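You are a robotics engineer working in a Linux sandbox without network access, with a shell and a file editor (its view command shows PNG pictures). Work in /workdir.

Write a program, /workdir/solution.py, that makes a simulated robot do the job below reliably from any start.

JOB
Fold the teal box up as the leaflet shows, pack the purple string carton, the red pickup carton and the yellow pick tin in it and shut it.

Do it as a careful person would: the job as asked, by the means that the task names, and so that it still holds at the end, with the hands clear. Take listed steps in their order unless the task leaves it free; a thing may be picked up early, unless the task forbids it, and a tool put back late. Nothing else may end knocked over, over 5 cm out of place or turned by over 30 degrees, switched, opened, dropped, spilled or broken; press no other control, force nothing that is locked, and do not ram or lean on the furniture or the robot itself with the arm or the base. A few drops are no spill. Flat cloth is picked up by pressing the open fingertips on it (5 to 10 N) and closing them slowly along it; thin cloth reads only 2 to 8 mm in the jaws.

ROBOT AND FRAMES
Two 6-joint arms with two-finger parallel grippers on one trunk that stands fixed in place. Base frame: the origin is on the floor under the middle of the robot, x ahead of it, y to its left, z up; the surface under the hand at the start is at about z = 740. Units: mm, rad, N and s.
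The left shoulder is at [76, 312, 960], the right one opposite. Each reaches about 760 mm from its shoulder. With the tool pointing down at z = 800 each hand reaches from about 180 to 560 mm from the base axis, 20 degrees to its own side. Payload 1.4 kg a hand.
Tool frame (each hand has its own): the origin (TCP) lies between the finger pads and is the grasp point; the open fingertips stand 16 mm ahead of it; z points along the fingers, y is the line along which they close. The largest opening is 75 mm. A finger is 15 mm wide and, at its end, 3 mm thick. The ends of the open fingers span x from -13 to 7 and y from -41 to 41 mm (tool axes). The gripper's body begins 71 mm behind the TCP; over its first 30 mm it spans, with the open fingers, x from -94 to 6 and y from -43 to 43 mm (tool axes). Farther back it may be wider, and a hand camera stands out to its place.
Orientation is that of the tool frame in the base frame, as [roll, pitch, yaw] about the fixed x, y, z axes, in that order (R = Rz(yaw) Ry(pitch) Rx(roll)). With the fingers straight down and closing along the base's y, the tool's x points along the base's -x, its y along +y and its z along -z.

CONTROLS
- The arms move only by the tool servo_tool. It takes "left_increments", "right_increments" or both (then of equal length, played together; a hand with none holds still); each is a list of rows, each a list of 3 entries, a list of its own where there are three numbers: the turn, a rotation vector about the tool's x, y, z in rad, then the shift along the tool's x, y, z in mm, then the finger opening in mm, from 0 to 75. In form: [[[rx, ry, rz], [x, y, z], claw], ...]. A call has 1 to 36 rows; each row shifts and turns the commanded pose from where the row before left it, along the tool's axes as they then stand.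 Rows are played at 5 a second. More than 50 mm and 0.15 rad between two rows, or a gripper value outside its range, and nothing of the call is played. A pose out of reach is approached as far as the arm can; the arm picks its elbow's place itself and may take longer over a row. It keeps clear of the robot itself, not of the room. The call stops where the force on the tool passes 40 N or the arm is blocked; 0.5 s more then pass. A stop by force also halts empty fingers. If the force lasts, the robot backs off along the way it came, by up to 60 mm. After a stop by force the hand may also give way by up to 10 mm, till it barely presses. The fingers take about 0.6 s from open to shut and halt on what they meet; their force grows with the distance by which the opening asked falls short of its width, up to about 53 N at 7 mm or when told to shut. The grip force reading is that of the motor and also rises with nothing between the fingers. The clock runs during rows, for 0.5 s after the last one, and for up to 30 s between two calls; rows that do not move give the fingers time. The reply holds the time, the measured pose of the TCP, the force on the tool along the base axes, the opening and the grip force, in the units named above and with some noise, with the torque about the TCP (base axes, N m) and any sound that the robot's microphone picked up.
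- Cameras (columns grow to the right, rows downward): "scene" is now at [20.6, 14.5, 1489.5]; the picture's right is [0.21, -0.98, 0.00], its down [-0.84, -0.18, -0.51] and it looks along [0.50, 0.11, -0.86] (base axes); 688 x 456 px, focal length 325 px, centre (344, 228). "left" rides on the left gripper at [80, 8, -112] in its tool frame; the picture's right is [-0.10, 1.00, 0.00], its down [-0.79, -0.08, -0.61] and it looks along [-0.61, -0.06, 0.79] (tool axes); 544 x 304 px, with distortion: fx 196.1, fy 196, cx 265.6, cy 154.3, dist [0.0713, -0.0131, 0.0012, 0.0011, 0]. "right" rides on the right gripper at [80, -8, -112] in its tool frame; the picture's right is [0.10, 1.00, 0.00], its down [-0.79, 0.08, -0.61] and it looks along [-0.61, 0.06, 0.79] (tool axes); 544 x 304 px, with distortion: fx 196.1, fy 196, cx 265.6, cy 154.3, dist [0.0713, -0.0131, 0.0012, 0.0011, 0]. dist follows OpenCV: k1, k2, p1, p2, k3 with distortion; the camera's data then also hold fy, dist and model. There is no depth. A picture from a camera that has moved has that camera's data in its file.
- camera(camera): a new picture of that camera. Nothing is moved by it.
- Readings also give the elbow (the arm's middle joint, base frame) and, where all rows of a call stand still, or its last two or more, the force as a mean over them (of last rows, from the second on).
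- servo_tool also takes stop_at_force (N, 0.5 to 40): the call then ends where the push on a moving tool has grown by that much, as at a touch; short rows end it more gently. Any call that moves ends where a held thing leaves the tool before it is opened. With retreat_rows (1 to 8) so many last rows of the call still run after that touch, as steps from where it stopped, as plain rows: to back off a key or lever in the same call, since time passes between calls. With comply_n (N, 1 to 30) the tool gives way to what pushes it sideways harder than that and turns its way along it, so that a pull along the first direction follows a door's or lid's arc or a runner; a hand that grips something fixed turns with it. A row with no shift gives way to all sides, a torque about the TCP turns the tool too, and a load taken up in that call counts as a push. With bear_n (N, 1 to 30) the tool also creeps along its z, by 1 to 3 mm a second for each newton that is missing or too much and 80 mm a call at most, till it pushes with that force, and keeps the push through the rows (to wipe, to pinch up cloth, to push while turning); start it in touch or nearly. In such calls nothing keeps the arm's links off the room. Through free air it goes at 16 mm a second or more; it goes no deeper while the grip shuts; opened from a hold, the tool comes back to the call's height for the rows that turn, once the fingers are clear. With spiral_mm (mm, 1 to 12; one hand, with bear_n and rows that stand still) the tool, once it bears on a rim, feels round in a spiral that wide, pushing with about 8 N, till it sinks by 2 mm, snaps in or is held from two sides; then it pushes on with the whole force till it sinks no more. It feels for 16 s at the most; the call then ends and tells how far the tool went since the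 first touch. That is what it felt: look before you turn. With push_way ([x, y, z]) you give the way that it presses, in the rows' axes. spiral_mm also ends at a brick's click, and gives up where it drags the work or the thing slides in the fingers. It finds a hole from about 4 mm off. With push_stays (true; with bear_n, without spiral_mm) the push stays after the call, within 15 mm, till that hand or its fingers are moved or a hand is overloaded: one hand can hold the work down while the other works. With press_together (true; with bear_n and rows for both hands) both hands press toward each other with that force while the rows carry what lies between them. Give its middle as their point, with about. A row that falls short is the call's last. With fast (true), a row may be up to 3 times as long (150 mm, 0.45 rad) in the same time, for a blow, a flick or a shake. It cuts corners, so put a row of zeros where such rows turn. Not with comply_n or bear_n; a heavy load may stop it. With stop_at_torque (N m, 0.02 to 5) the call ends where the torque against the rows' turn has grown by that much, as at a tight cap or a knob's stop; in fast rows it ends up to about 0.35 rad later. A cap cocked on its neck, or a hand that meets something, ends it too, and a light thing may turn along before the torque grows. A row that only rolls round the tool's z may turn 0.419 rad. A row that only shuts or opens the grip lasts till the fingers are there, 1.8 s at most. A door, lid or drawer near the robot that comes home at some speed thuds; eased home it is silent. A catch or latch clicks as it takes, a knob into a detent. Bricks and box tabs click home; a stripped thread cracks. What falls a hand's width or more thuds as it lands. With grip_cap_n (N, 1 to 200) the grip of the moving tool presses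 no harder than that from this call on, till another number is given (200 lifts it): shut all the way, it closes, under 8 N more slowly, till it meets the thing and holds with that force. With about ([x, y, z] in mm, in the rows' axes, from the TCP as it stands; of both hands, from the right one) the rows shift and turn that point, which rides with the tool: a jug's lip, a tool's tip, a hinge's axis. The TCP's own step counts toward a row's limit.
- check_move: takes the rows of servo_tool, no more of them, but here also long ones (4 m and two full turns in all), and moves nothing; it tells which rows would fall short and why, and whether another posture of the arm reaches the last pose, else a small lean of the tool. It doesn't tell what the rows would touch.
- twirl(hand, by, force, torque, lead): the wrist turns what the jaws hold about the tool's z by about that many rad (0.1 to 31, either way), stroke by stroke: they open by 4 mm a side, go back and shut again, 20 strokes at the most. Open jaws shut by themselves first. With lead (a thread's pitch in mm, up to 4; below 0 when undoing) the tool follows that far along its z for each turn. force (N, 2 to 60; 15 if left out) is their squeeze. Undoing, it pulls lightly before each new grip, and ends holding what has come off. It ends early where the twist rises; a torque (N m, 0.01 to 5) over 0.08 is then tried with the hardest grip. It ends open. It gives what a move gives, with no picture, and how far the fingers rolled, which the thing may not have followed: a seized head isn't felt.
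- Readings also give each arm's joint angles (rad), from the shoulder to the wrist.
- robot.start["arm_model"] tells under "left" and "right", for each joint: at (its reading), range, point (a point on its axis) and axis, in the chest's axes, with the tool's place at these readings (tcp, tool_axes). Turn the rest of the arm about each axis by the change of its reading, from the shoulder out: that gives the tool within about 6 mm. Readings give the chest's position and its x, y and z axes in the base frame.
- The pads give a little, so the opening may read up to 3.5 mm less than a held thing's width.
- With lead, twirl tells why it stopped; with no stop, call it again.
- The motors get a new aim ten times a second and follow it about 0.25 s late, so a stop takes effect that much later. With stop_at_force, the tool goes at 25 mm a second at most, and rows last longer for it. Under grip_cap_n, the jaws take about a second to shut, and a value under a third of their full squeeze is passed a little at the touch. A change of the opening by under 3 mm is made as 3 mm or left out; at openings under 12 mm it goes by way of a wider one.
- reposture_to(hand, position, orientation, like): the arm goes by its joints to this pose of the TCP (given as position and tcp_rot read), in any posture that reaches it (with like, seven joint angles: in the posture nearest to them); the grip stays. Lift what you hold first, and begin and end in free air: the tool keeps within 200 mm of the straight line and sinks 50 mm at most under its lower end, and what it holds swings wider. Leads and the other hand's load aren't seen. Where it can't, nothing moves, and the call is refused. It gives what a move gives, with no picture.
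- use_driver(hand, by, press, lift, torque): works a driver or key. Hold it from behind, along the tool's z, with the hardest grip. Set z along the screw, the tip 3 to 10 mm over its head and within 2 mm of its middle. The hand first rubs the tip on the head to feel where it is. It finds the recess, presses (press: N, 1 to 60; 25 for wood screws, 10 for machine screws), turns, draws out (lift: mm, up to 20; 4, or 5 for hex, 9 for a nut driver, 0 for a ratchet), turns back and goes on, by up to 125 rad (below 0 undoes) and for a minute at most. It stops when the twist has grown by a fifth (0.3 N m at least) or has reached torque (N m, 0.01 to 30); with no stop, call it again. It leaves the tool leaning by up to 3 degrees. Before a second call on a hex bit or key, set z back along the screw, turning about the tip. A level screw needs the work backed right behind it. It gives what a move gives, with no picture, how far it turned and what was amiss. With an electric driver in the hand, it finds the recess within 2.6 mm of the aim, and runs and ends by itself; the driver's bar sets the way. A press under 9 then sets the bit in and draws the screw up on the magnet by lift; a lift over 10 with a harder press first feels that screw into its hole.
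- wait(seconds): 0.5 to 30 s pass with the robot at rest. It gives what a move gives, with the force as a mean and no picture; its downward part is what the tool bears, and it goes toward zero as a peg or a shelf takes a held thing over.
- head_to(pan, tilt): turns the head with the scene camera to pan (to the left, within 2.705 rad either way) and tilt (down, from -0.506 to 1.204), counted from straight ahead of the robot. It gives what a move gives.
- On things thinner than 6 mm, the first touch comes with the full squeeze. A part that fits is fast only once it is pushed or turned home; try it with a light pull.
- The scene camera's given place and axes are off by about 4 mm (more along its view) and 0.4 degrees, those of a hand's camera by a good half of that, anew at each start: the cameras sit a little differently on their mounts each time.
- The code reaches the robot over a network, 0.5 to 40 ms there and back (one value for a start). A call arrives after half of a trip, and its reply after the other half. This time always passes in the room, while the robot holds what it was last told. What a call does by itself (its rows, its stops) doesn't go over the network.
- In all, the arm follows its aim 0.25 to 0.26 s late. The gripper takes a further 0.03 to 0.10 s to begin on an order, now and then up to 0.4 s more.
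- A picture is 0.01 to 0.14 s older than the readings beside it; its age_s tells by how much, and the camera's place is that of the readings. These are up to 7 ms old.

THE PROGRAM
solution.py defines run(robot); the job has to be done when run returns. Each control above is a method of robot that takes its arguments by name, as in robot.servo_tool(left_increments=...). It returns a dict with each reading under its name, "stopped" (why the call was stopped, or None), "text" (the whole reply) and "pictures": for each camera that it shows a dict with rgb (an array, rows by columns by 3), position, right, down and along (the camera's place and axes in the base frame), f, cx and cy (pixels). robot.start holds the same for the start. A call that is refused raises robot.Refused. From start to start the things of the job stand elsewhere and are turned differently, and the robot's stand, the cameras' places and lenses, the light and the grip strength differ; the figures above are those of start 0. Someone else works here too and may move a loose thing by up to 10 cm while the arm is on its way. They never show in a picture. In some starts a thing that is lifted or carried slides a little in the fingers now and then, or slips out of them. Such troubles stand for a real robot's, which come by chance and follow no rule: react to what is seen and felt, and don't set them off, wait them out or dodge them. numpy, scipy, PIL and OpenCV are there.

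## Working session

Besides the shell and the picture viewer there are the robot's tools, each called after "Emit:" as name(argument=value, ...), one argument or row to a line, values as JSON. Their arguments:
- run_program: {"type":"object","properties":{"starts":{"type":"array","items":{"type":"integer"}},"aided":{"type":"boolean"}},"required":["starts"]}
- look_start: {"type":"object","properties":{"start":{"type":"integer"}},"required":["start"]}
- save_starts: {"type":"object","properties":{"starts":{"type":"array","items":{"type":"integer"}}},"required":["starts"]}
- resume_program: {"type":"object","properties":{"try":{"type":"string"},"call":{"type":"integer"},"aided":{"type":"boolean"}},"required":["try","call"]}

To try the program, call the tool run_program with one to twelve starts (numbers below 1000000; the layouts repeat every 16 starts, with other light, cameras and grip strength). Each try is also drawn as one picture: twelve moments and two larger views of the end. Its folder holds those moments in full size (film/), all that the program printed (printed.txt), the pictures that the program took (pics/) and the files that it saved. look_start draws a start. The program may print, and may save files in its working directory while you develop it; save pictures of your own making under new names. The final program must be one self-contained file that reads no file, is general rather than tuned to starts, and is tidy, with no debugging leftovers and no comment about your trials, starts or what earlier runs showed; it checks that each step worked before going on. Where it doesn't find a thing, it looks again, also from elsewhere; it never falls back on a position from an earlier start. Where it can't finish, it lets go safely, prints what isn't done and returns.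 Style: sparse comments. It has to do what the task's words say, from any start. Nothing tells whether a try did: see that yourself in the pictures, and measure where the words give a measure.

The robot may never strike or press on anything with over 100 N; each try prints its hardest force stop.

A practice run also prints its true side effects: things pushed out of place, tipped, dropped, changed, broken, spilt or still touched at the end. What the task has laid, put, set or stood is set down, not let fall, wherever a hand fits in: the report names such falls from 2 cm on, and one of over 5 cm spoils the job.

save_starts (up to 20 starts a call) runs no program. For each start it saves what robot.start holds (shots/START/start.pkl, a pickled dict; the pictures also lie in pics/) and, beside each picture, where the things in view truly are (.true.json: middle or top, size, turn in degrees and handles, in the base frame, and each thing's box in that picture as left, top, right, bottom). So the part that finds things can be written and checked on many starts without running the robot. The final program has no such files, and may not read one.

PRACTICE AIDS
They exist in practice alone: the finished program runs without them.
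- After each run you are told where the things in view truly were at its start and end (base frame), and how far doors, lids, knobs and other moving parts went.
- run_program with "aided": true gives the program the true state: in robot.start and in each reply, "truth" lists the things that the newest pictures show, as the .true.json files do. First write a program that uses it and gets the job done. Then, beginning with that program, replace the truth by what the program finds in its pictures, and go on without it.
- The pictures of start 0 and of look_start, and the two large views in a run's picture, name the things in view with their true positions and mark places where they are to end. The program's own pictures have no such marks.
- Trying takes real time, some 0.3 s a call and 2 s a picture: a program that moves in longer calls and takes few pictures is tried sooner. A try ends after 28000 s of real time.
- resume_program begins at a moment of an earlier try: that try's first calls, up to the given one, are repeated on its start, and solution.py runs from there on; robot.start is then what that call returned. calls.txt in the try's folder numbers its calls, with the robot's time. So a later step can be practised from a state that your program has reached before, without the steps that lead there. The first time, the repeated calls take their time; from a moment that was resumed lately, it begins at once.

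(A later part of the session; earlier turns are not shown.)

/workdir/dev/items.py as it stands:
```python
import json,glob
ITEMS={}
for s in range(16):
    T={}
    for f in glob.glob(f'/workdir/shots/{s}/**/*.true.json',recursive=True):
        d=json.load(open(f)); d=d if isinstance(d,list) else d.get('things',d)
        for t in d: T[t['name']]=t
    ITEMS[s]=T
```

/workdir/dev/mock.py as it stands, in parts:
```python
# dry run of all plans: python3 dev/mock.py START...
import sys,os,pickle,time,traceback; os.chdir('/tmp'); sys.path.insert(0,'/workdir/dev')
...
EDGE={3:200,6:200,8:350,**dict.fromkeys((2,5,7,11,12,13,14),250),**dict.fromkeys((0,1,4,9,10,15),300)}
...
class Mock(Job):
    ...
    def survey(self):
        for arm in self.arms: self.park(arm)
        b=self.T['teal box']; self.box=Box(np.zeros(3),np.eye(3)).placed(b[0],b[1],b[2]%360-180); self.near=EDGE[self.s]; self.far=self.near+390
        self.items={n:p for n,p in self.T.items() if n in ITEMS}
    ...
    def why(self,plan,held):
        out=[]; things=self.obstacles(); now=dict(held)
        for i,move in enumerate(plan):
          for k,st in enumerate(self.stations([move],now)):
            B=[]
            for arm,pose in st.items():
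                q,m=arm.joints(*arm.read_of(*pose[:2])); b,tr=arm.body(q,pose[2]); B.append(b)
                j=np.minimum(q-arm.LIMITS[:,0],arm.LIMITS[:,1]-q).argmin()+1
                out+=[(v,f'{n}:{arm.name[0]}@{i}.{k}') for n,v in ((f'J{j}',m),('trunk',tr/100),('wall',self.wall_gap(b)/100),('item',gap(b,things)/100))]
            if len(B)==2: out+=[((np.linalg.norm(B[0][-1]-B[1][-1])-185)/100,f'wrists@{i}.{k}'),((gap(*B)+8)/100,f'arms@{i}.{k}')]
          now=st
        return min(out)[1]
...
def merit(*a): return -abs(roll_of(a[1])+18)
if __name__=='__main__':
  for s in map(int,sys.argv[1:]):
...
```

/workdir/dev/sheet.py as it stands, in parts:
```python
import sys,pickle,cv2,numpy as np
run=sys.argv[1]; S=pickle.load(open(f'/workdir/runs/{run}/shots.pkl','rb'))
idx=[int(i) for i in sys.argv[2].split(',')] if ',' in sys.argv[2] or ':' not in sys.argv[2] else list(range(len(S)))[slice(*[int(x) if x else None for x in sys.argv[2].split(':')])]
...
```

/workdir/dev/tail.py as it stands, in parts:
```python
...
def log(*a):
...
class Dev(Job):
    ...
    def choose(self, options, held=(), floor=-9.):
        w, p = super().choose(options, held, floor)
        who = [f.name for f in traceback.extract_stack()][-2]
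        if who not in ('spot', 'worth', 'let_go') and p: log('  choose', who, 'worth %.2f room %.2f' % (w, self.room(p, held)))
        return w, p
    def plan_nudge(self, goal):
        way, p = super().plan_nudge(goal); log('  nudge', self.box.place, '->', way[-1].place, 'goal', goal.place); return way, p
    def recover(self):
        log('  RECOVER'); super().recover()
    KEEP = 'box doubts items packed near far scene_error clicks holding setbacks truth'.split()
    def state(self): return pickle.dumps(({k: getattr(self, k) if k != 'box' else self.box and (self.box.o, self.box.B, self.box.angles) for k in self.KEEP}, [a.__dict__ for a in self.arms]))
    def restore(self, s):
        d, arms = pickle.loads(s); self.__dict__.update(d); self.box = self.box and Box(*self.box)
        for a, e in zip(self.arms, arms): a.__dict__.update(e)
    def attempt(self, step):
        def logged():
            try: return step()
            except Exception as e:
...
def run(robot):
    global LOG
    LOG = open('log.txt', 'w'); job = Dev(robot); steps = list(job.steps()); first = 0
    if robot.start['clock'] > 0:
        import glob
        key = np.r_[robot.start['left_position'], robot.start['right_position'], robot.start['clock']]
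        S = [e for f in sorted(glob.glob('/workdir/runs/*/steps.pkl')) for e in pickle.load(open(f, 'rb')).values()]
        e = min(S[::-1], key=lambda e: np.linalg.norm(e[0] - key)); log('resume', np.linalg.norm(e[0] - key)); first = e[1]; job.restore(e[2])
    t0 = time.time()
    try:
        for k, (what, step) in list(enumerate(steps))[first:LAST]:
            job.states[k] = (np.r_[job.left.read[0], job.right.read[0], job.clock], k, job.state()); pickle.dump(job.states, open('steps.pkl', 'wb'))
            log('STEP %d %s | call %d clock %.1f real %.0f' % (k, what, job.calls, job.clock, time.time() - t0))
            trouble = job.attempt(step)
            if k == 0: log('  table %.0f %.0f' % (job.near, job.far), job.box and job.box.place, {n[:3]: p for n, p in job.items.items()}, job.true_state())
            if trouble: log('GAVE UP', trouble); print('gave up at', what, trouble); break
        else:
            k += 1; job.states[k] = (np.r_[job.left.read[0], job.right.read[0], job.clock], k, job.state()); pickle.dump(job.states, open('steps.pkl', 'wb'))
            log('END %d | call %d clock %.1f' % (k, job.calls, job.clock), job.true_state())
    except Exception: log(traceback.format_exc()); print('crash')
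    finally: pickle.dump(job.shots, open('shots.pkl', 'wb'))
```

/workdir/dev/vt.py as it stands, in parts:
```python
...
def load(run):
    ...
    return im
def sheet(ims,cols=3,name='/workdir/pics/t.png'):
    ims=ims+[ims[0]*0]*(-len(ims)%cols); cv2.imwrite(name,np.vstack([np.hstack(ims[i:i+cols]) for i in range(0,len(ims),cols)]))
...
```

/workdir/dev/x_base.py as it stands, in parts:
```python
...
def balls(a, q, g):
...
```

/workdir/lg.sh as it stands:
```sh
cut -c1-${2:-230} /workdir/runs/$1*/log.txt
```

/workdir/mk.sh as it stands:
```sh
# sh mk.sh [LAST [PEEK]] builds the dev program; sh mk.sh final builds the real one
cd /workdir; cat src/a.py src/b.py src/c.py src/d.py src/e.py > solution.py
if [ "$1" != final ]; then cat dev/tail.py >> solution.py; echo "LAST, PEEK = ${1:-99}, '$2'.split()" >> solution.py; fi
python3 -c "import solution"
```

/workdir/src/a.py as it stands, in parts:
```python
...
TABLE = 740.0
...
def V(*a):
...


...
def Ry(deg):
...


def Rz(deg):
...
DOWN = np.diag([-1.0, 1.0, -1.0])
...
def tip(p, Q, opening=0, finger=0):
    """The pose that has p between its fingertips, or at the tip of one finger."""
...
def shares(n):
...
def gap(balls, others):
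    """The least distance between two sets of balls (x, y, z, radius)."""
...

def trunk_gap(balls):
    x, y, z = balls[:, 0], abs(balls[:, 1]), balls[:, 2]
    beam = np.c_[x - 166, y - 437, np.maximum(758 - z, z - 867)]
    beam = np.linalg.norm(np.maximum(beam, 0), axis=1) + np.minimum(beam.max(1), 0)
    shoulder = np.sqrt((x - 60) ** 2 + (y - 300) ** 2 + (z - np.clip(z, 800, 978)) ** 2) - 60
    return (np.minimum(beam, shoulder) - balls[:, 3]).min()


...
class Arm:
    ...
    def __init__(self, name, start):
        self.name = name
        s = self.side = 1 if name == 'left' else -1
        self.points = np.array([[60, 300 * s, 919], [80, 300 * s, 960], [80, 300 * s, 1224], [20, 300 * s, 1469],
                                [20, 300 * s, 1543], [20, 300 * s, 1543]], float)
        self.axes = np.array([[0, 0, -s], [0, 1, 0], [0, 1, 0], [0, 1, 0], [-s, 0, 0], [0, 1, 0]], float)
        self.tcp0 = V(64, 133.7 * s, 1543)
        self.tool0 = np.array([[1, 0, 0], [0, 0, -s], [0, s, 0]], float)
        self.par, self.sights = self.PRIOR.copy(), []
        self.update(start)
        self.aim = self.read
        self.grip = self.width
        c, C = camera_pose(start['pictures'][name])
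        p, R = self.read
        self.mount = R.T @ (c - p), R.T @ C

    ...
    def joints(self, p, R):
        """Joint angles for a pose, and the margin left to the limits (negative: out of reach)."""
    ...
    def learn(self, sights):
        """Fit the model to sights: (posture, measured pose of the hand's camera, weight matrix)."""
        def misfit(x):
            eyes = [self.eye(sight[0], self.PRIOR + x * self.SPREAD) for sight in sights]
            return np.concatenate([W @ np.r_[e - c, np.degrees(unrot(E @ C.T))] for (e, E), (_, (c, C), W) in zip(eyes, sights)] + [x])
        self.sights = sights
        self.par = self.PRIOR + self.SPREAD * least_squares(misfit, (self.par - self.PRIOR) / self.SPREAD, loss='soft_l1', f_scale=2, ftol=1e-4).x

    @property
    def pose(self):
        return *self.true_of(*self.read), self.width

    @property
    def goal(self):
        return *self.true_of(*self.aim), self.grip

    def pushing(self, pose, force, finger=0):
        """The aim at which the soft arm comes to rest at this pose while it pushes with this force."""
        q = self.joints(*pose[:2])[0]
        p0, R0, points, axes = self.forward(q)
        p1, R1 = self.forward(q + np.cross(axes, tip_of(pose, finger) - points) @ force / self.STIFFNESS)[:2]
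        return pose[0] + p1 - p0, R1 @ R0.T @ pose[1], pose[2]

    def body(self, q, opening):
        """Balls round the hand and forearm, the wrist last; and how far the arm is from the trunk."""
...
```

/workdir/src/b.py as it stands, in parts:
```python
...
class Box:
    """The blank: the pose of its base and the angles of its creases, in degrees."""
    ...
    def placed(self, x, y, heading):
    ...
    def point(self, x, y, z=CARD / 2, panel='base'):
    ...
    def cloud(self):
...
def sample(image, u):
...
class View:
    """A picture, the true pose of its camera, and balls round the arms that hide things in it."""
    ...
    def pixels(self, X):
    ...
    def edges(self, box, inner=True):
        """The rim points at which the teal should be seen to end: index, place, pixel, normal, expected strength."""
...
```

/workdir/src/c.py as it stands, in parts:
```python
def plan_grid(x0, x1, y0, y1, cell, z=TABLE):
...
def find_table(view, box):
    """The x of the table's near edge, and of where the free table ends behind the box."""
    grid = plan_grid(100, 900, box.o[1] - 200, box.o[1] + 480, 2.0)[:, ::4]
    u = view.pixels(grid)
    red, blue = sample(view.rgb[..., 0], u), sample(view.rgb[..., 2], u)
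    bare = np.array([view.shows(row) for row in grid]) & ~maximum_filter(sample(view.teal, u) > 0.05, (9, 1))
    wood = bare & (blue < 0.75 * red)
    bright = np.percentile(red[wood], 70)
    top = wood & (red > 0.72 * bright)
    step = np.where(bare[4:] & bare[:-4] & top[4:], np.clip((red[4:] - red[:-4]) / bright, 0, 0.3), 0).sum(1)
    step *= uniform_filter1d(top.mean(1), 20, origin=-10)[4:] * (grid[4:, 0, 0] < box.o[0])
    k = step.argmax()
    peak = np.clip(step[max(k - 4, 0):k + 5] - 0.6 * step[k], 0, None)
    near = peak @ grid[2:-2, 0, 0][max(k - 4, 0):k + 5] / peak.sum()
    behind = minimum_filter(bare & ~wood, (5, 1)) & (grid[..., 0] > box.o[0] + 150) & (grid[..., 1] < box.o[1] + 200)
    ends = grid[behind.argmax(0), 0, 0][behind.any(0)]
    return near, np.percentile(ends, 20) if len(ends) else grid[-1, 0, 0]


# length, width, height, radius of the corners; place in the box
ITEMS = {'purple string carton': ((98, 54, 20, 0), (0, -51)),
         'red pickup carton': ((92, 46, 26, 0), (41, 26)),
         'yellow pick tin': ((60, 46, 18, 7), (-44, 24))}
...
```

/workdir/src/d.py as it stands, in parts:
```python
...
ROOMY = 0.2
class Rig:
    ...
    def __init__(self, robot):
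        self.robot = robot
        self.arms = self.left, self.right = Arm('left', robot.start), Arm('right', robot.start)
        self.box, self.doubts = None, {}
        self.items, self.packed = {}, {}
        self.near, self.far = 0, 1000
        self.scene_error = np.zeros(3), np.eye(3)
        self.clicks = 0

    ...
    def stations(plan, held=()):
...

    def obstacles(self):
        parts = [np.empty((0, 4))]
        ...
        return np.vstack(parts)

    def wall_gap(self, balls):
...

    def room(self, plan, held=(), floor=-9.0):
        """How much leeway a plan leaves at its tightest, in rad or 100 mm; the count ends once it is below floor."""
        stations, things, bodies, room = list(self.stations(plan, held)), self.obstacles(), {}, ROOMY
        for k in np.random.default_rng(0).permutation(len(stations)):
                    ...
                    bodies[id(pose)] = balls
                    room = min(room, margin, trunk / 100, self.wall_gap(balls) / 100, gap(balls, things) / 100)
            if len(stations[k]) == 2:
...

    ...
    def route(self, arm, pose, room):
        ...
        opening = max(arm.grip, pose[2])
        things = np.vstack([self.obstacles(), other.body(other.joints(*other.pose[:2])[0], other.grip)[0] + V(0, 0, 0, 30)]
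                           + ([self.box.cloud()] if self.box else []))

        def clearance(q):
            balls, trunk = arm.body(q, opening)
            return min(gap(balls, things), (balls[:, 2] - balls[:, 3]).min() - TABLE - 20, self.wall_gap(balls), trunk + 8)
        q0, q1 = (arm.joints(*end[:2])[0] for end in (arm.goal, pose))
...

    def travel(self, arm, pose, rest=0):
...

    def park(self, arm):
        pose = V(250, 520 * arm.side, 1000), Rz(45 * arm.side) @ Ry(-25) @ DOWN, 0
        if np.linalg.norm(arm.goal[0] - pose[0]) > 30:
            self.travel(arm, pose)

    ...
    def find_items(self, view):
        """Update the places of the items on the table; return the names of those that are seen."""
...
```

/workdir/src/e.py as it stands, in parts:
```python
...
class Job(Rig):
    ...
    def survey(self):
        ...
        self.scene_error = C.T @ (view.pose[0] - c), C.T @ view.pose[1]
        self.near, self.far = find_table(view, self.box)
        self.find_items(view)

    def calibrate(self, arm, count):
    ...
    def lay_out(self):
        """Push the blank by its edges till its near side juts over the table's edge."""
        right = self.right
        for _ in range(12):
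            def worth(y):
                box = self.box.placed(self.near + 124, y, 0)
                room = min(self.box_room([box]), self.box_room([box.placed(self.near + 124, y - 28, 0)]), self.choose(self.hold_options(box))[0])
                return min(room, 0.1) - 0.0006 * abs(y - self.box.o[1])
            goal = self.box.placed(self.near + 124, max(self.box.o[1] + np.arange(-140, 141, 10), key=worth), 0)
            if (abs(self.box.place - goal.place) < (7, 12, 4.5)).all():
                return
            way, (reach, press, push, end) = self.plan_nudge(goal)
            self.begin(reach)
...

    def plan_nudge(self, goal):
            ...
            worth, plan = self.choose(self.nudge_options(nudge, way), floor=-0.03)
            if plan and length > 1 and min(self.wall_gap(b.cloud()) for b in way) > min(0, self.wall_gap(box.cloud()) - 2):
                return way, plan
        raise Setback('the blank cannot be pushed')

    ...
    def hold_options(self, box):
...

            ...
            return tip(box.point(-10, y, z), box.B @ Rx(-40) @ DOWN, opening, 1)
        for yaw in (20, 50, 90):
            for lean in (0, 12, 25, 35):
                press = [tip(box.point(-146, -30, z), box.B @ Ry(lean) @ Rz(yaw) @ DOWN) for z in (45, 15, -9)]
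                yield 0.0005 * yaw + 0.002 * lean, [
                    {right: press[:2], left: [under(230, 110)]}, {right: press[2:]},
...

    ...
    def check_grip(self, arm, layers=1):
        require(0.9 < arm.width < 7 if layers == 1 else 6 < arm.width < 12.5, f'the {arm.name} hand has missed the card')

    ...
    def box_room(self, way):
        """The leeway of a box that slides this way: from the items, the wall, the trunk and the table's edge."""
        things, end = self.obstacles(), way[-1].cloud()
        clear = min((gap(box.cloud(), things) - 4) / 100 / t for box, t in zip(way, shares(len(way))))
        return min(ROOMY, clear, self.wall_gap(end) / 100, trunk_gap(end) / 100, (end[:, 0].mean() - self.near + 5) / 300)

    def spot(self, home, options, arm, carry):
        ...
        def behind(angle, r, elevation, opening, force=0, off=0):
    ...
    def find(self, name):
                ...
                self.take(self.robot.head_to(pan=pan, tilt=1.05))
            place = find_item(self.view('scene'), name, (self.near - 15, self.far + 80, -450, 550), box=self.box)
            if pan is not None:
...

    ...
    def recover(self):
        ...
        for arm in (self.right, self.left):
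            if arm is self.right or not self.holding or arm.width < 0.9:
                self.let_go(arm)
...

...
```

```bash
cd /workdir; for s in 0 3 11; do echo == $s; awk '/^STEP 5/{f=1} /^STEP 6/{f=0} f' runs/071_start$s/log.txt | grep -v "choose plan_nudge" | cut -c1-170 | head -22; done; ls runs/071_start3/pics | tail -30
```

```text
== 0
STEP 5 take hold of the blank | call 73 clock 168.8 real 203
  choose take_hold worth 0.18 room 0.20
    180 begin r [-145.8  -28.5   17.5] err [0.2 1.4 2.6] F [ 0.  -0.1  0.4] w 0.0
    180 begin l [-10.3 204.6 134.6] err [-0.4  3.4  0.6] F [-1.5  0.3  0.4] w 75.0
    183 take_hold r [-145.4  -28.6   -3.5] err [0.6 1.3 5.6] F [0.4 0.8 3.8] w 0.0
    185 take_hold r [-145.7  -28.7   -0.2] err [2.2 1.4 5.5] F [1.2 0.1 3.1] w 0.0
    189 take_hold l [-11.3 151.6  27.4] err [-1.3  2.4  1.2] F [-2.2  1.2  0.9] w 75.0
    192 take_hold r [-147.7  -30.4   13. ] err [-1.7 -0.3 -2. ] F [-0.1 -0.3 -2.2] w 0.0
    193 take_hold r [-146.7  -30.5   44.2] err [-0.7 -0.5 -0.8] F [-1.8 -0.9 -3.3] w 0.0
    196 take_hold l [ -9.5 148.1  16.5] err [ 0.5 -4.4 14. ] F [-0.5  0.8  4.1] w 7.8
  SETBACK Setback('the left hand has missed the card') ['take_hold', 'check_grip', 'require'] T[[ 413. -154.  742.] -5 tilt 0] wt=13 iw=16
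  RECOVER
    202 let_go r [-129.4 -386.3  243.7] err [ 0.7  0.  -0.5] F [-0.6 -0.5 -1.8] w 21.9
    203 let_go r [-146.2 -371.1  292.3] err [ 1.1  0.5 -2. ] F [ 0.2  1.1 -2.8] w 21.9
    205 let_go l [-10.9 178.   16. ] err [-1.5  2.1 -1.6] F [ 2.6 -1.1 -1.5] w 29.7
    206 let_go l [-10.2 214.   54.3] err [-1.2  1.  -3.8] F [-0.2  0.2 -1.5] w 29.7
  look #26 210s trust 0.75 [ 412.3 -153.5   -4.8] roll -0  | T[[ 412. -157.  742.] -4 tilt 0] iw=4
  nudge [ 412.3 -153.5   -4.8] -> [ 420.8 -153.9    0.5] goal [ 423.  -153.5   -0. ]
    216 begin r [-152.8 -270.2   13.6] err [ 1.1 -0.2  1.6] F [-2.   1.   1.8] w 0.0
    218 lay_out r [-155.1 -269.1   -0.8] err [1.3 0.6 0.9] F [0.2 0.  0.8] w 0.0
    220 lay_out r [-114.6 -281.3   -1.7] err [-1.1  0.4  0.7] F [-1.3  0.1  1.4] w 0.0
    221 lay_out r [-110.5 -282.3   -1.4] err [-0.6  0.   1. ] F [-1.2 -0.7  1.6] w 0.0
== 3
STEP 5 take hold of the blank | call 56 clock 136.6 real 162
  choose take_hold worth 0.10 room 0.19
    149 begin r [-143.5  -29.6   16.3] err [2.5 0.4 1.4] F [1.2 0.3 1. ] w 0.0
    149 begin l [ -9.2 201.9 133.9] err [ 0.7  0.6 -0. ] F [ 1.  -0.8  0.1] w 75.0
    152 take_hold r [-156.9  -33.1    4.9] err [-10.3  -3.1  13.4] F [ 0.2 -2.1  5.2] w 0.0
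    154 take_hold r [-159.1  -33.     6.1] err [-12.   -3.   16.7] F [-0.4 -0.2  6.5] w 0.0
    155 take_hold r [-160.1  -33.3    4.5] err [-13.3  -3.3  19. ] F [-0.2  0.5  8.4] w 0.0
    157 take_hold r [-161.6  -33.1    3.9] err [-14.7  -3.2  21.2] F [-0.2  0.   9.8] w 0.0
    158 take_hold r [-161.2  -33.2    3.7] err [-14.3  -3.3  24.1] F [-0.8 -0.1 12.1] w 0.0
  SETBACK Setback('the blank does not tip') ['take_hold', 'require'] T[[ 324. -187.  742.] 1 tilt 0] ns=-4
  RECOVER
    160 let_go r [-168.2  -28.9   13. ] err [-6.6  3.8  7.9] F [1.3 1.7 3.1] w 21.7
    160 let_go r [-126.   -31.1   45.3] err [ 0.1  1.4 -1.8] F [-1.2  0.9 -1.5] w 22.0
    165 let_go l [-10.  202.2 133. ] err [ 0.   0.1 -1.3] F [1.1 0.1 0.7] w 75.0
    166 let_go l [-12.4 236.9 171.6] err [-1.8 -0.7 -4.8] F [ 1.8 -1.9 -3.4] w 75.0
  look #26 170s trust 0.76 [ 328.3 -186.     0.4] roll -0  | T[[ 328. -191.  742.] 1 tilt 0] 
  choose take_hold worth 0.11 room 0.20
    182 begin r [-144.9  -30.7   14.8] err [ 1.1 -0.7 -0.1] F [-1.8 -3.1  2.4] w 0.0
    182 begin l [ -9.4 201.6 136.1] err [0.5 0.4 2.1] F [-0.2  0.   0.7] w 75.0
    186 take_hold r [-158.6  -33.     5.2] err [-11.9  -3.   13.7] F [-0.7 -0.9  6.1] w 0.0
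    187 take_hold r [-160.6  -34.2    5. ] err [-13.8  -4.2  16.3] F [-0.7 -0.5  7.5] w 0.0
    189 take_hold r [-161.2  -34.3    4.6] err [-14.3  -4.4  19. ] F [-1.5 -1.   8.6] w 0.0
== 11
STEP 5 take hold of the blank | call 65 clock 161.0 real 190
  choose take_hold worth 0.15 room 0.20
    173 begin r [-144.9  -28.    15.9] err [1.  1.9 0.8] F [ 1.  -1.8  1.1] w 0.0
    173 begin l [-10.8 203.6 132.9] err [-0.9  2.3 -1.2] F [-1.   1.2 -0.1] w 74.4
    176 take_hold r [-148.4  -29.5   -2.7] err [-2.2  0.5  6.4] F [0.4 0.6 8.5] w 0.0
    181 take_hold l [-10.9 152.2  27.4] err [-0.9  3.   1.3] F [-1.8  1.4  1.8] w 74.4
    183 take_hold r [-148.   -28.8   13.1] err [-2.   1.1 -1.9] F [ 0.7 -0.7 -1.6] w 0.0
    184 take_hold r [-148.1  -29.9   42.4] err [-2.1  0.1 -2.7] F [ 1.1  0.6 -1.7] w 0.0
    187 take_hold l [ -8.4 146.   18.9] err [ 1.8 -6.4 16.7] F [-1.4  1.8  4. ] w 7.2
  SETBACK Setback('the left hand has missed the card') ['take_hold', 'check_grip', 'require'] T[[ 376. -303.  741.] 2 tilt 0] fw=2 wt=14 iw=19
  RECOVER
    192 let_go r [-134.3 -216.1  243.8] err [ 0.   0.8 -0.7] F [ 0.1 -1.8  1.1] w 22.0
    192 let_go r [-149.5 -199.5  291.6] err [ 0.4  0.5 -2.8] F [ 0.2  2.7 -5.3] w 22.0
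    195 let_go l [-10.9 176.7  17.1] err [-2.5  2.8 -2.9] F [ 1.  -1.8 -0.6] w 29.2
    196 let_go l [ -6.8 211.8  60.1] err [ 1.2  0.9 -0.5] F [ 6.8 -5.8 -3.6] w 29.2
  look #24 200s trust 0.78 [ 375.7 -309.5    1.5] roll -0  | T[[ 376. -311.  742.] 2 tilt 0] iw=7
  choose take_hold worth 0.15 room 0.20
    214 begin r [-145.7  -29.5   16.8] err [0.3 0.4 1.8] F [ 1.1 -0.1  1.7] w 0.0
    214 begin l [ -9.6 204.7 133.8] err [ 0.4  3.4 -0.3] F [-1.8  2.2 -0.5] w 75.2
    217 take_hold r [-148.5  -30.1   -4.2] err [-2.3 -0.1  4.9] F [-0.2  1.2  6.5] w 0.0
    222 take_hold l [-10.6 152.   28.5] err [-0.5  2.8  2.2] F [-1.6  1.8  1. ] w 75.2
    224 take_hold r [-148.6  -30.7   13. ] err [-2.5 -0.7 -2. ] F [-1.2  0.7 -5.1] w 0.0
093_scene.json
093_scene.png
099_scene.json
099_scene.png
101_scene.json
101_scene.png
103_scene.json
103_scene.png
105_scene.json
105_scene.png
114_scene.json
114_scene.png
120_scene.json
120_scene.png
122_scene.json
122_scene.png
124_scene.json
124_scene.png
126_scene.json
126_scene.png
135_scene.json
135_scene.png
141_scene.json
141_scene.png
143_scene.json
143_scene.png
145_scene.json
145_scene.png
147_scene.json
147_scene.png
```

View /workdir/runs/071_start3/film.png

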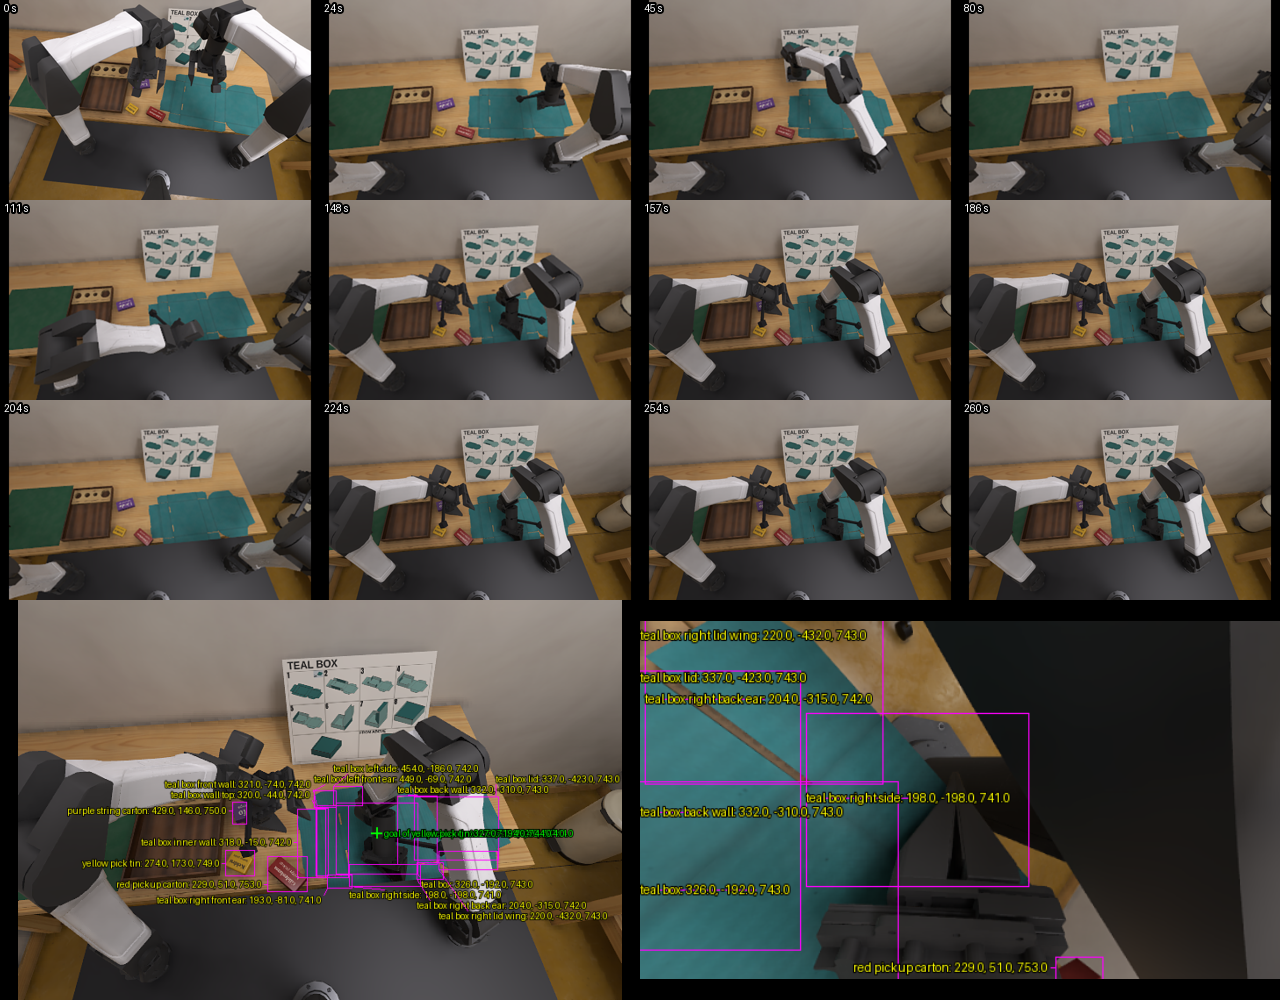

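```bash
cd /workdir && cat > /tmp/t2.py <<'EOF'
import sys,pickle,glob; sys.path.insert(0,'/workdir'); from solution import *
def views(run):
    for s in pickle.load(open(f'/workdir/runs/{run}/shots.pkl','rb')):
        p=dict(s['pic']); p['rgb']=cv2.imdecode(p['rgb'],1); yield View(p,s['pose'],s['balls']),s
if __name__=='__main__':
  ims=[]
  for run in ('070_start0','070_start3','070_start8','071_start11'):
    v,s=[x for x in views(run) if x[1]['cam']=='scene'][1]; box=Box(*s['box'])
    grid=plan_grid(100,950,-700,600,2.); u=v.pixels(grid)
    im=np.nan_to_num(np.stack([sample(v.rgb[...,k],u) for k in (2,1,0)],-1)).astype(np.uint8)[::-1,::-1].copy()
    for x in range(200,950,100): cv2.putText(im,str(x),(0,(950-x)//2),0,.35,(0,0,255))
    for y in range(-600,600,100): cv2.putText(im,str(y),((600-y)//2-10,420),0,.35,(0,0,255))
    ims.append(im); print(run,box.place)
  cv2.imwrite('/workdir/pics/t.png',np.vstack([np.hstack(ims[:2]),np.hstack(ims[2:])]))
EOF
python3 /tmp/t2.py; python3 - <<'EOF'
import sys; sys.path.insert(0,'/workdir/dev')
from items import ITEMS
E={3:200,6:200,8:350,**dict.fromkeys((2,5,7,11,12,13,14),250),**dict.fromkeys((0,1,4,9,10,15),300)}
for s,T in ITEMS.items():
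    b=T['teal box']['centre']; print(s,E[s],b[:2],[(round(T[n]['centre'][0]-E[s]),round(T[n]['centre'][1]-b[1])) for n in ('purple string carton','red pickup carton','yellow pick tin') if n in T])
EOF
```

```text
070_start0 [ 499.7 -108.5  -14.1]
070_start3 [ 361.5 -181.1   -6.3]
070_start8 [ 487.5 -201.6   15.3]
071_start11 [ 463.1 -274.5   -2.5]
0 300 [500.0, -110.0] [(221, 304), (95, 357), (315, 276)]
1 300 [424.0, -125.0] [(183, 309), (96, 311), (356, 273)]
2 250 [418.0, -189.0] [(350, 265), (205, 275), (151, 361)]
3 200 [361.0, -186.0] [(229, 332), (55, 228), (74, 359)]
4 300 [490.0, -215.0] [(201, 285), (54, 222), (345, 254)]
5 250 [392.0, -227.0] [(173, 350), (112, 255), (348, 313)]
6 200 [343.0, -217.0] [(390, 317), (230, 359), (275, 246)]
7 250 [412.0, -72.0] [(209, 264), (105, 302), (337, 225)]
8 350 [491.0, -193.0] [(167, 314), (53, 318), (314, 199)]
9 300 [497.0, -84.0] [(206, 330), (45, 248), (297, 287)]
10 300 [467.0, -90.0] [(158, 375), (63, 311), (309, 323)]
11 250 [463.0, -275.0] [(230, 340), (76, 327), (339, 273)]
12 250 [385.0, -103.0] [(183, 342), (58, 307), (301, 316)]
13 250 [426.0, -109.0] [(243, 349), (118, 270), (356, 294)]
14 250 [467.0, -186.0] [(146, 344), (61, 309), (275, 360)]
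15 300 [472.0, -116.0] [(191, 266), (62, 262), (336, 327)]
```

View /workdir/pics/t.png

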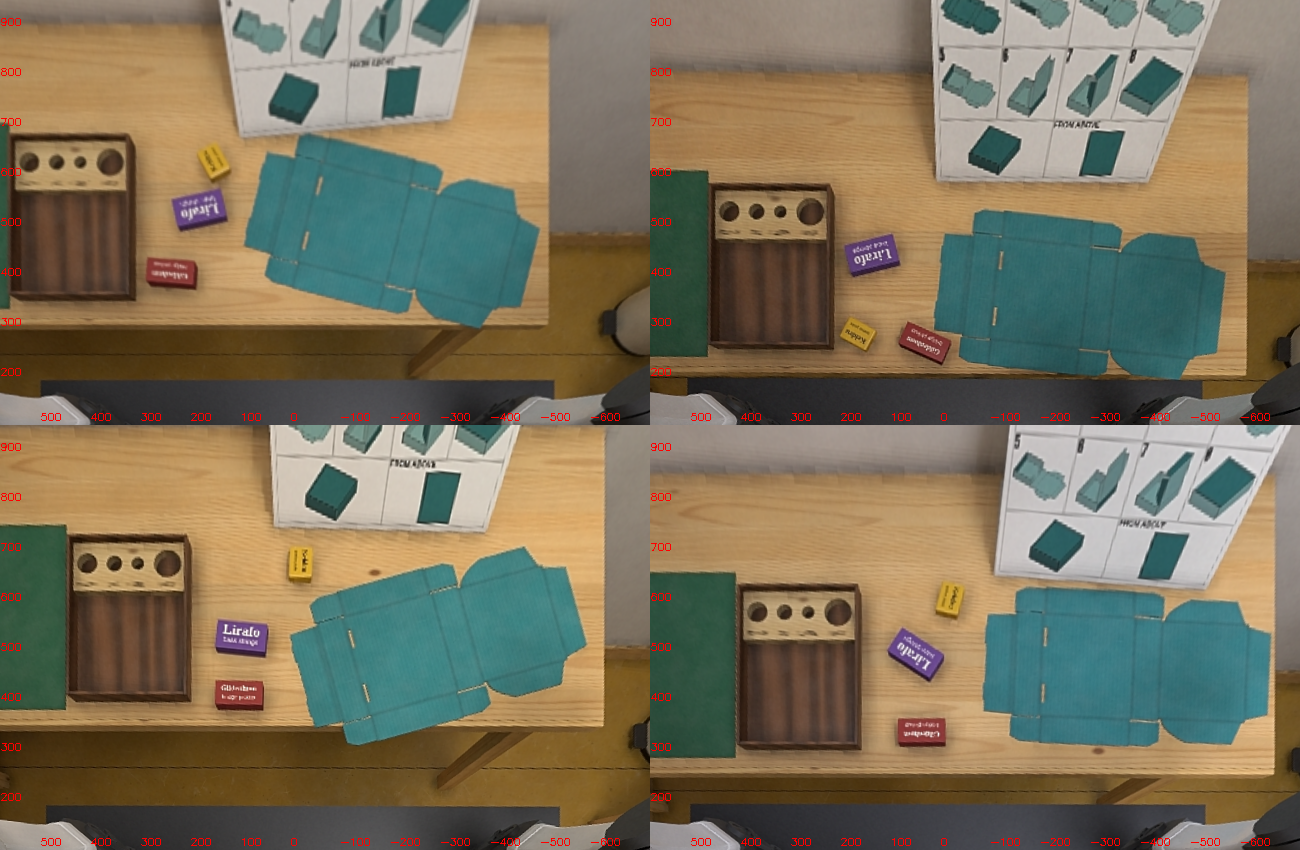

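```bash
cd /workdir && python3 - <<'EOF'
def sub(f,*pairs):
    s=open(f).read()
    for a,b in zip(pairs[::2],pairs[1::2]):
        assert s.count(a)==1,(f,a,s.count(a)); s=s.replace(a,b)
    open(f,'w').write(s)
open('dev/sub.py','w').write('''def sub(f,*pairs):
    f='/workdir/'+(f if '/' in f else 'src/'+f+'.py'); s=open(f).read()
    for a,b in zip(pairs[::2],pairs[1::2]):
        assert s.count(a)==1,(f,a,s.count(a)); s=s.replace(a,b)
    open(f,'w').write(s)
def cut(f,a,b,new):
    f='/workdir/src/'+f+'.py'; s=open(f).read(); i=s.index(a); j=s.index(b,i); open(f,'w').write(s[:i]+new+s[j:])
''')
import sys; sys.path.insert(0,'dev'); from sub import *
cut('c','    behind = minimum_filter','\n\n# length, width','''    behind = minimum_filter(bare & ~wood, (25, 1), origin=(-12, 0)) & (grid[..., 0] > box.o[0] + 150) & (grid[..., 0] < near + 480)
    columns = behind.any(0) & (grid[0, :, 1] < box.o[1] + 330)
    if columns.sum() < 10:
        return near, V(near + 380, box.o[1] + 260)
    ends = grid[behind.argmax(0), 0, 0][columns]
    far = np.percentile(ends, 20)
    return near, V(far, grid[0, columns, 1][ends < far + 30].max() + 15)
''')
sub('c','''    """The x of the table's near edge, and of where the free table ends behind the box."""''','''    """The x of the table's near edge, and the near left corner of the leaflet that stands behind the box."""''')
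cut('d','    def obstacles(self):','    def room(self','''    def item_gap(self, balls):
        gaps = [1000]
        for name, place in self.items.items():
            size = V(*ITEMS[name][0][:3])
            beyond = abs((balls[:, :3] - V(*place[:2], TABLE)) @ Rz(place[2])) - size * (0.5, 0.5, 1)
            gaps.append((distance(beyond) - balls[:, 3]).min())
        return min(gaps)

    def leaflet_gap(self, balls):
        x, y, z, radius = balls.T
        return (distance(np.c_[self.leaflet[0] + 0.15 * (z - TABLE) - x, y - self.leaflet[1]]) - radius).min()

''')
sub('d','self.near, self.far = 0, 1000','self.near, self.leaflet = 0, V(1000, 0)',
 'stations, things, bodies, room = list(self.stations(plan, held)), self.obstacles(), {}, ROOMY','stations, bodies, room = list(self.stations(plan, held)), {}, ROOMY',
 'self.wall_gap(balls) / 100, gap(balls, things) / 100','self.leaflet_gap(balls) / 100, self.item_gap(balls) / 100',
 '''np.vstack([self.obstacles(), other.body(other.joints(*other.pose[:2])[0], other.grip)[0] + V(0, 0, 0, 30)]
                           + ([self.box.cloud()] if self.box else []))''','''other.body(other.joints(*other.pose[:2])[0], other.grip)[0] + V(0, 0, 0, 30)
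        if self.box:
            things = np.vstack([things, self.box.cloud()])''',
 'min(gap(balls, things), (balls[:, 2] - balls[:, 3]).min() - TABLE - 20, self.wall_gap(balls), trunk + 8)','min(gap(balls, things), self.item_gap(balls), self.leaflet_gap(balls), (balls[:, 2] - balls[:, 3]).min() - TABLE - 20, trunk + 8)',
 '(self.near - 15, self.far + 80, -450, 550)','(self.near - 30, self.near + 560, -450, 550)',
 '''    def park(self, arm):
        pose = V(250, 520 * arm.side, 1000), Rz(45 * arm.side) @ Ry(-25) @ DOWN, 0
        if np.linalg.norm(arm.goal[0] - pose[0]) > 30:
            self.travel(arm, pose)''','''    def park(self, arm):
        if not arm.parked:
            self.travel(arm, arm.rest)''')
sub('a','''def trunk_gap(balls):
    x, y, z = balls[:, 0], abs(balls[:, 1]), balls[:, 2]
    beam = np.c_[x - 166, y - 437, np.maximum(758 - z, z - 867)]
    beam = np.linalg.norm(np.maximum(beam, 0), axis=1) + np.minimum(beam.max(1), 0)
''','''def distance(beyond):
    """The signed distances from a block of points that lie so far beyond its faces."""
    return np.linalg.norm(np.maximum(beyond, 0), axis=1) + np.minimum(beyond.max(1), 0)


def trunk_gap(balls):
    x, y, z = balls[:, 0], abs(balls[:, 1]), balls[:, 2]
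    beam = distance(np.c_[x - 166, y - 437, np.maximum(758 - z, z - 867)])
''','''        self.par, self.sights =''','''        self.rest = V(250, 520 * s, 1000), Rz(45 * s) @ Ry(-25) @ DOWN, 0
        self.par, self.sights =''','''    def pushing(self''','''    @property
    def parked(self):
        return np.linalg.norm(self.goal[0] - self.rest[0]) < 45

    def pushing(self''')
sub('e','self.near, self.far = find_table','self.near, self.leaflet = find_table',
'''            if plan and length > 1 and min(self.wall_gap(b.cloud()) for b in way) > min(0, self.wall_gap(box.cloud()) - 2):
''','''            gaps = np.array([(self.leaflet_gap(cloud), self.item_gap(cloud)) for cloud in (b.cloud() for b in [box] + way)])
            if plan and length > 1 and (gaps[1:] > np.minimum(0, gaps[0] - 2)).all():
''',
'''        things, end = self.obstacles(), way[-1].cloud()
        clear = min((gap(box.cloud(), things) - 4) / 100 / t for box, t in zip(way, shares(len(way))))
        return min(ROOMY, clear, self.wall_gap(end) / 100,''','''        end = way[-1].cloud()
        clear = min((self.item_gap(box.cloud()) - 4) / 100 / t for box, t in zip(way, shares(len(way))))
        return min(ROOMY, clear, self.leaflet_gap(end) / 100,''',
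'''        for yaw in (20, 50, 90):
            for lean in (0, 12, 25, 35):
                press = [tip(box.point(-146, -30, z), box.B @ Ry(lean) @ Rz(yaw) @ DOWN) for z in (45, 15, -9)]
''','''        for yaw in (20, 50, 90, 105):
            for lean in ((0, 8) if yaw < 90 else (0, 10, 18, 26)):
                press = [tip(box.point(-145, -30, z), box.B @ Ry(lean) @ Rz(yaw) @ DOWN) for z in (45, 15, -3.5)]
                press[2] = right.pushing(press[2], V(0, 0, -3))
''',
'0.9 < arm.width < 7 if','0.9 < arm.width < 11 if',
'(self.near - 15, self.far + 80, -450, 550)','(self.near - 30, self.near + 560, -450, 550)',
'''            if arm is self.right or not self.holding or arm.width < 0.9:''','''            if not arm.parked and (arm is self.right or not self.holding or arm.width < 0.9):''')
sub('dev/tail.py',"packed near far scene_error","packed near leaflet scene_error","log('  table %.0f %.0f' % (job.near, job.far),","log('  table %.0f' % job.near, job.leaflet,",
"self.box = self.box and Box(*self.box)","self.box = self.box and Box(*self.box)\n        if 'far' in d: self.leaflet = V(d['far'], 150)")
sub('dev/mock.py',"self.far=self.near+390","self.leaflet=V(self.near+385,b[1]+240)","things=self.obstacles(); ","","self.wall_gap(b)","self.leaflet_gap(b)","gap(b,things)","self.item_gap(b)")
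EOF
sh mk.sh 17; python3 - <<'EOF'
exec(open('/tmp/t2.py').read().split("if __name__")[0])
for run in ('070_start0','070_start3','070_start8','071_start11'):
    v,s=[x for x in views(run) if x[1]['cam']=='scene'][1]; print(find_table(v,Box(*s['box'])))
EOF
(timeout 1500 python3 dev/mock.py 3 6 4 5 8 11 13 > /tmp/mock.txt 2>&1 &); tail -3 runs/071_start0/calls.txt | cut -c1-100; tail -2 runs/071_start11/calls.txt | cut -c1-100
```

```text
(np.float64(298.95813254663966), array([686. , 138.5]))
(np.float64(202.34905294310497), array([586. ,  33.9]))
(np.float64(346.88726323580926), array([738. ,  61.4]))
(np.float64(251.03567522343818), array([630. , -83.5]))
155 377.5 s servo_tool
156 377.6 s camera
157 377.6 s camera
154 415.1 s camera
155 415.2 s camera
```

Emit:
resume_program(
  try="071_start0",
  call=157,
  aided=true,
)

```text
start 0: the program crashed; ended at 378 s after 0 calls; force stops 0; side effects: order box inner is still touched; picture: runs/072_start0/film.png
truly, at the start (base frame, mm): teal box middle [500.0, -110.0, 741.0], turned 166.0 degrees; purple string carton middle [521.0, 194.0, 750.0], turned 102.0 degrees; teal box inside top [500.0, -112.0, 743.0], turned 166.0 degrees; red pickup carton middle [395.0, 247.0, 753.0], turned 86.0 degrees; yellow pick tin middle [615.0, 166.0, 749.0], turned 29.0 degrees; teal box right side middle [376.0, -79.0, 741.0], turned to 0.0 degrees (shut 90.0, open 0.0); teal box right back ear middle [348.0, -193.0, 741.0], turned to 0.0 degrees (shut 90.0, open 0.0); teal box right front ear middle [405.0, 35.0, 741.0], turned to -0.0 degrees (shut 90.0, open 0.0); teal box back wall middle [472.0, -225.0, 741.0], turned to -0.0 degrees (shut 90.0, open 0.0); teal box right lid wing middle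 [329.0, -310.0, 741.0], turned to 0.0 degrees (shut 90.0, open 0.0); teal box front wall middle [529.0, 4.0, 741.0], turned to -0.0 degrees (shut 90.0, open 0.0); teal box wall top middle [536.0, 33.0, 741.0], turned to -0.0 degrees (shut 90.0, open 0.0); teal box inner wall middle [543.0, 62.0, 741.0], turned to -0.0 degrees (shut 90.0, open 0.0); teal box lid middle [444.0, -335.0, 741.0], turned to 0.0 degrees (shut 90.0, open 0.0); teal box left side middle [625.0, -141.0, 741.0], turned to 0.0 degrees (shut 90.0, open 0.0); teal box left back ear middle [596.0, -255.0, 741.0], turned to 0.0 degrees (shut 90.0, open 0.0)
truly, at the end (base frame, mm): teal box middle [371.0, -197.0, 742.0], turned 172.0 degrees; purple string carton middle [521.0, 194.0, 750.0], turned 102.0 degrees; teal box inside top [371.0, -199.0, 743.0], turned 172.0 degrees; red pickup carton middle [395.0, 247.0, 753.0], turned 86.0 degrees; teal box inner wall middle [395.0, -28.0, 760.0], turned to 33.2 degrees (shut 90.0, open 0.0); teal box wall top middle [392.0, -50.0, 742.0], turned to 8.4 degrees (shut 90.0, open 0.0); teal box left side middle [472.0, -211.0, 768.0], turned to 89.1 degrees (shut 90.0, open 0.0); teal box front wall middle [388.0, -80.0, 741.0], turned to -0.0 degrees (shut 90.0, open 0.0); teal box right front ear middle [280.0, -66.0, 768.0], turned to -11.7 degrees (shut 90.0, open 0.0); teal box left back ear middle [465.0, -328.0, 768.0], turned to -17.6 degrees (shut 90.0, open 0.0); teal box left front ear middle [497.0, -97.0, 768.0], turned to -17.3 degrees (shut 90.0, open 0.0); teal box back wall middle [355.0, -314.0, 742.0], turned to -0.1 degrees (shut 90.0, open 0.0); teal box right side middle [269.0, -182.0, 768.0], turned to 86.5 degrees (shut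 90.0, open 0.0); teal box right back ear middle [247.0, -297.0, 768.0], turned to -11.9 degrees (shut 90.0, open 0.0); teal box left lid wing middle [455.0, -446.0, 742.0], turned to 0.9 degrees (shut 90.0, open 0.0); teal box lid middle [339.0, -426.0, 742.0], turned to 0.0 degrees (shut 90.0, open 0.0)
truly, parts that move: teal box right side turns from 90 (shut) to 0 (open) degrees: 0 at the start, -5.1 to 147 on the way, 86.5 at the end; teal box right back ear turns from 90 (shut) to 0 (open) degrees: 0 at the start, -26.4 to 2.1 on the way, -11.9 at the end; teal box right front ear turns from 90 (shut) to 0 (open) degrees: -0 at the start, -26.1 to 0.4 on the way, -11.7 at the end; teal box back wall turns from 90 (shut) to 0 (open) degrees: -0 at the start, -0.4 to 2.2 on the way, -0.1 at the end; teal box right lid wing turns from 90 (shut) to 0 (open) degrees: 0 at the start, -0.9 to 0 on the way, -0 at the end; teal box front wall turns from 90 (shut) to 0 (open) degrees: -0 at the start, -0.4 to 8 on the way, -0 at the end; teal box wall top turns from 90 (shut) to 0 (open) degrees: -0 at the start, -0 to 13.9 on the way, 8.4 at the end; teal box inner wall turns from 90 (shut) to 0 (open) degrees: -0 at the start, -0 to 33.4 on the way, 33.2 at the end
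Traceback (most recent call last):
  File "solution.py", line 1714, in run
    LOG = open('log.txt', 'w'); job = Dev(robot); steps = list(job.steps()); first = 0
                                      ~~~^^^^^^^
  File "solution.py", line 1653, in __init__
    super().__init__(robot); self.truth = {}; self.shots = []; self.states = {}; self.clock = robot.start['clock']; self.calls = 0; self.see(robot.start)
    ~~~~~~~~~~~~~~~~^^^^^^^
  File "solution.py", line 897, in __init__
    super().__init__(robot)
    ~~~~~~~~~~~~~~~~^^^^^^^
  File "solution.py", line 652, in __init__
    self.arms = self.left, self.right = Arm('left', robot.start), Arm('right', robot.start)
                                        ~~~^^^^^^^^^^^^^^^^^^^^^
  File "solution.py", line 124, in __init__
    c, C = camera_pose(start['pictures'][name])
                       ~~~~~~~~~~~~~~~~~^^^^^^
KeyError: 'left'
```

```bash
cd /workdir; sh lg.sh 072 190 | grep -v "begin\| bend " | head -90; grep -E "^===|FAIL|@|lay the" /tmp/mock.txt | cut -c1-190
```

```text
=== start 3 edge 200 [ 361. -186.  174.]
2 lay the blank out | 89s cpu 13 | [ 321. -413.   -2.] plan_nudge w0.20 r0.20; plan_nudge w0.20 r0.20; [ 355. -246.   -6.]; [ 348. -305.   -6.]; [ 342. -365.   -6.]; [ 337. -415.   -6.]; [ 3
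=== start 6 edge 200 [ 343. -217. -172.]
2 lay the blank out | 20s cpu 5 | [ 329. -218.   -1.] [ 329. -218.   -1.]
=== start 4 edge 300 [ 490. -215.  159.]
2 lay the blank out | 42s cpu 6 | [ 424. -267.    0.] [ 459. -269.   -8.]; [ 424. -267.    0.]
7 set the near side upri | 119s cpu 3 | [ 365. -255.  -10.] spot [ 365. -255.  -10.] 2.9s; arrange w0.01 r0.01 item:l@0.0
14 fold the front wall | 307s cpu 6 | [ 392. -230.  -20.] spot [ 392. -230.  -20.] 5.5s; arrange w-0.03 r-0.03 item:l@4.0; FAIL Setback('a pose is out of reach of the left arm')[('fold_front
=== start 5 edge 250 [ 392. -227. -180.]
2 lay the blank out | 46s cpu 6 | [ 377. -263.   -3.] [ 400. -265.   -8.]; [ 377. -263.   -3.]
14 fold the front wall | 335s cpu 6 | [ 352. -260.  -10.] spot [ 352. -260.  -10.] 5.4s; arrange w0.01 r0.01 item:l@4.0
=== start 8 edge 350 [ 491. -193. -165.]
2 lay the blank out | 27s cpu 2 | [ 470. -196.    1.] [ 470. -196.    1.]
7 set the near side upri | 114s cpu 2 | [ 365. -165.   -0.] spot [ 365. -165.    0.] 1.6s; arrange w0.03 r0.03 item:l@0.0
9 set the far side uprig | 165s cpu 0 | [ 386. -165.   -0.] spot None 0.2s; arrange w0.02 r0.02 item:l@0.0
=== start 11 edge 250 [ 463. -275.  178.]
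2 lay the blank out | 45s cpu 6 | [ 375. -284.   -0.] [ 396. -282.   14.]; [ 375. -284.   -0.]
=== start 13 edge 250 [ 426. -109.  176.]
2 lay the blank out | 44s cpu 6 | [ 378. -141.    3.] [ 366. -112.   10.]; [ 378. -141.    3.]
```

```bash
cd /workdir && python3 - <<'EOF'
import sys; sys.path.insert(0,'dev'); from sub import *
sub('dev/tail.py',"LOG = open('log.txt', 'w'); job","""LOG = open('log.txt', 'w')
    if robot.start['clock'] > 0: robot.start['pictures'] = {**pickle.load(open('/workdir/shots/0/start.pkl', 'rb'))['pictures'], **robot.start['pictures']}
    job""","packed near leaflet","packed near end leaflet","V(d['far'], 150)","V(d['far'], 150); self.end = -480")
sub('d','self.near, self.leaflet = 0, V(1000, 0)','self.near, self.end, self.leaflet = 0, -1000, V(1000, 0)')
sub('e','''        self.find_items(view)
''','''        self.end = self.box.cloud()[:, 1].min()
        self.find_items(view)
''','''        right = self.right
        for _ in range(12):
            def worth(y):
                box = self.box.placed(self.near + 124, y, 0)
                room = min(self.box_room([box]), self.box_room([box.placed(self.near + 124, y - 28, 0)]), self.choose(self.hold_options(box))[0])
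                return min(room, 0.1) - 0.0006 * abs(y - self.box.o[1])
            goal = self.box.placed(self.near + 124, max(self.box.o[1] + np.arange(-140, 141, 10), key=worth), 0)
            if (abs(self.box.place - goal.place) < (7, 12, 4.5)).all():
                return
''','''        right, x = self.right, self.near + 124

        def worth(y):
            box = self.box.placed(x, y, 0)
            room = min(self.box_room([box]), self.box_room([box.placed(x, y - 30, 0)]), self.room(self.choose(self.hold_options(box))[1]))
            return min(room, 0.12) - 0.0008 * abs(y - self.box.o[1])
        for _ in range(12):
            goal = self.box.placed(x, max(self.box.o[1] + np.arange(-90, 91, 15), key=worth), 0)
            if (abs(self.box.place - goal.place) < (7, 16, 4.5)).all():
                return
''',"""trunk_gap(end) / 100, (end[:, 0].mean() - self.near + 5) / 300)""","""trunk_gap(end) / 100,
                   (end[:, 0].mean() - self.near + 5) / 300, (way[-1].point(0, -150)[1] - self.end) / 300)""","from the items, the wall, the trunk and the table's edge.","from the items, the leaflet, the trunk and the table's edges.")
sub('dev/mock.py',"self.near=EDGE[self.s];","self.near=EDGE[self.s]; self.end=self.box.cloud()[:,1].min();")
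EOF
sh mk.sh 17; (timeout 1500 python3 dev/mock.py 3 7 9 > /tmp/mock.txt 2>&1 &)
```

```text
(no output)
```

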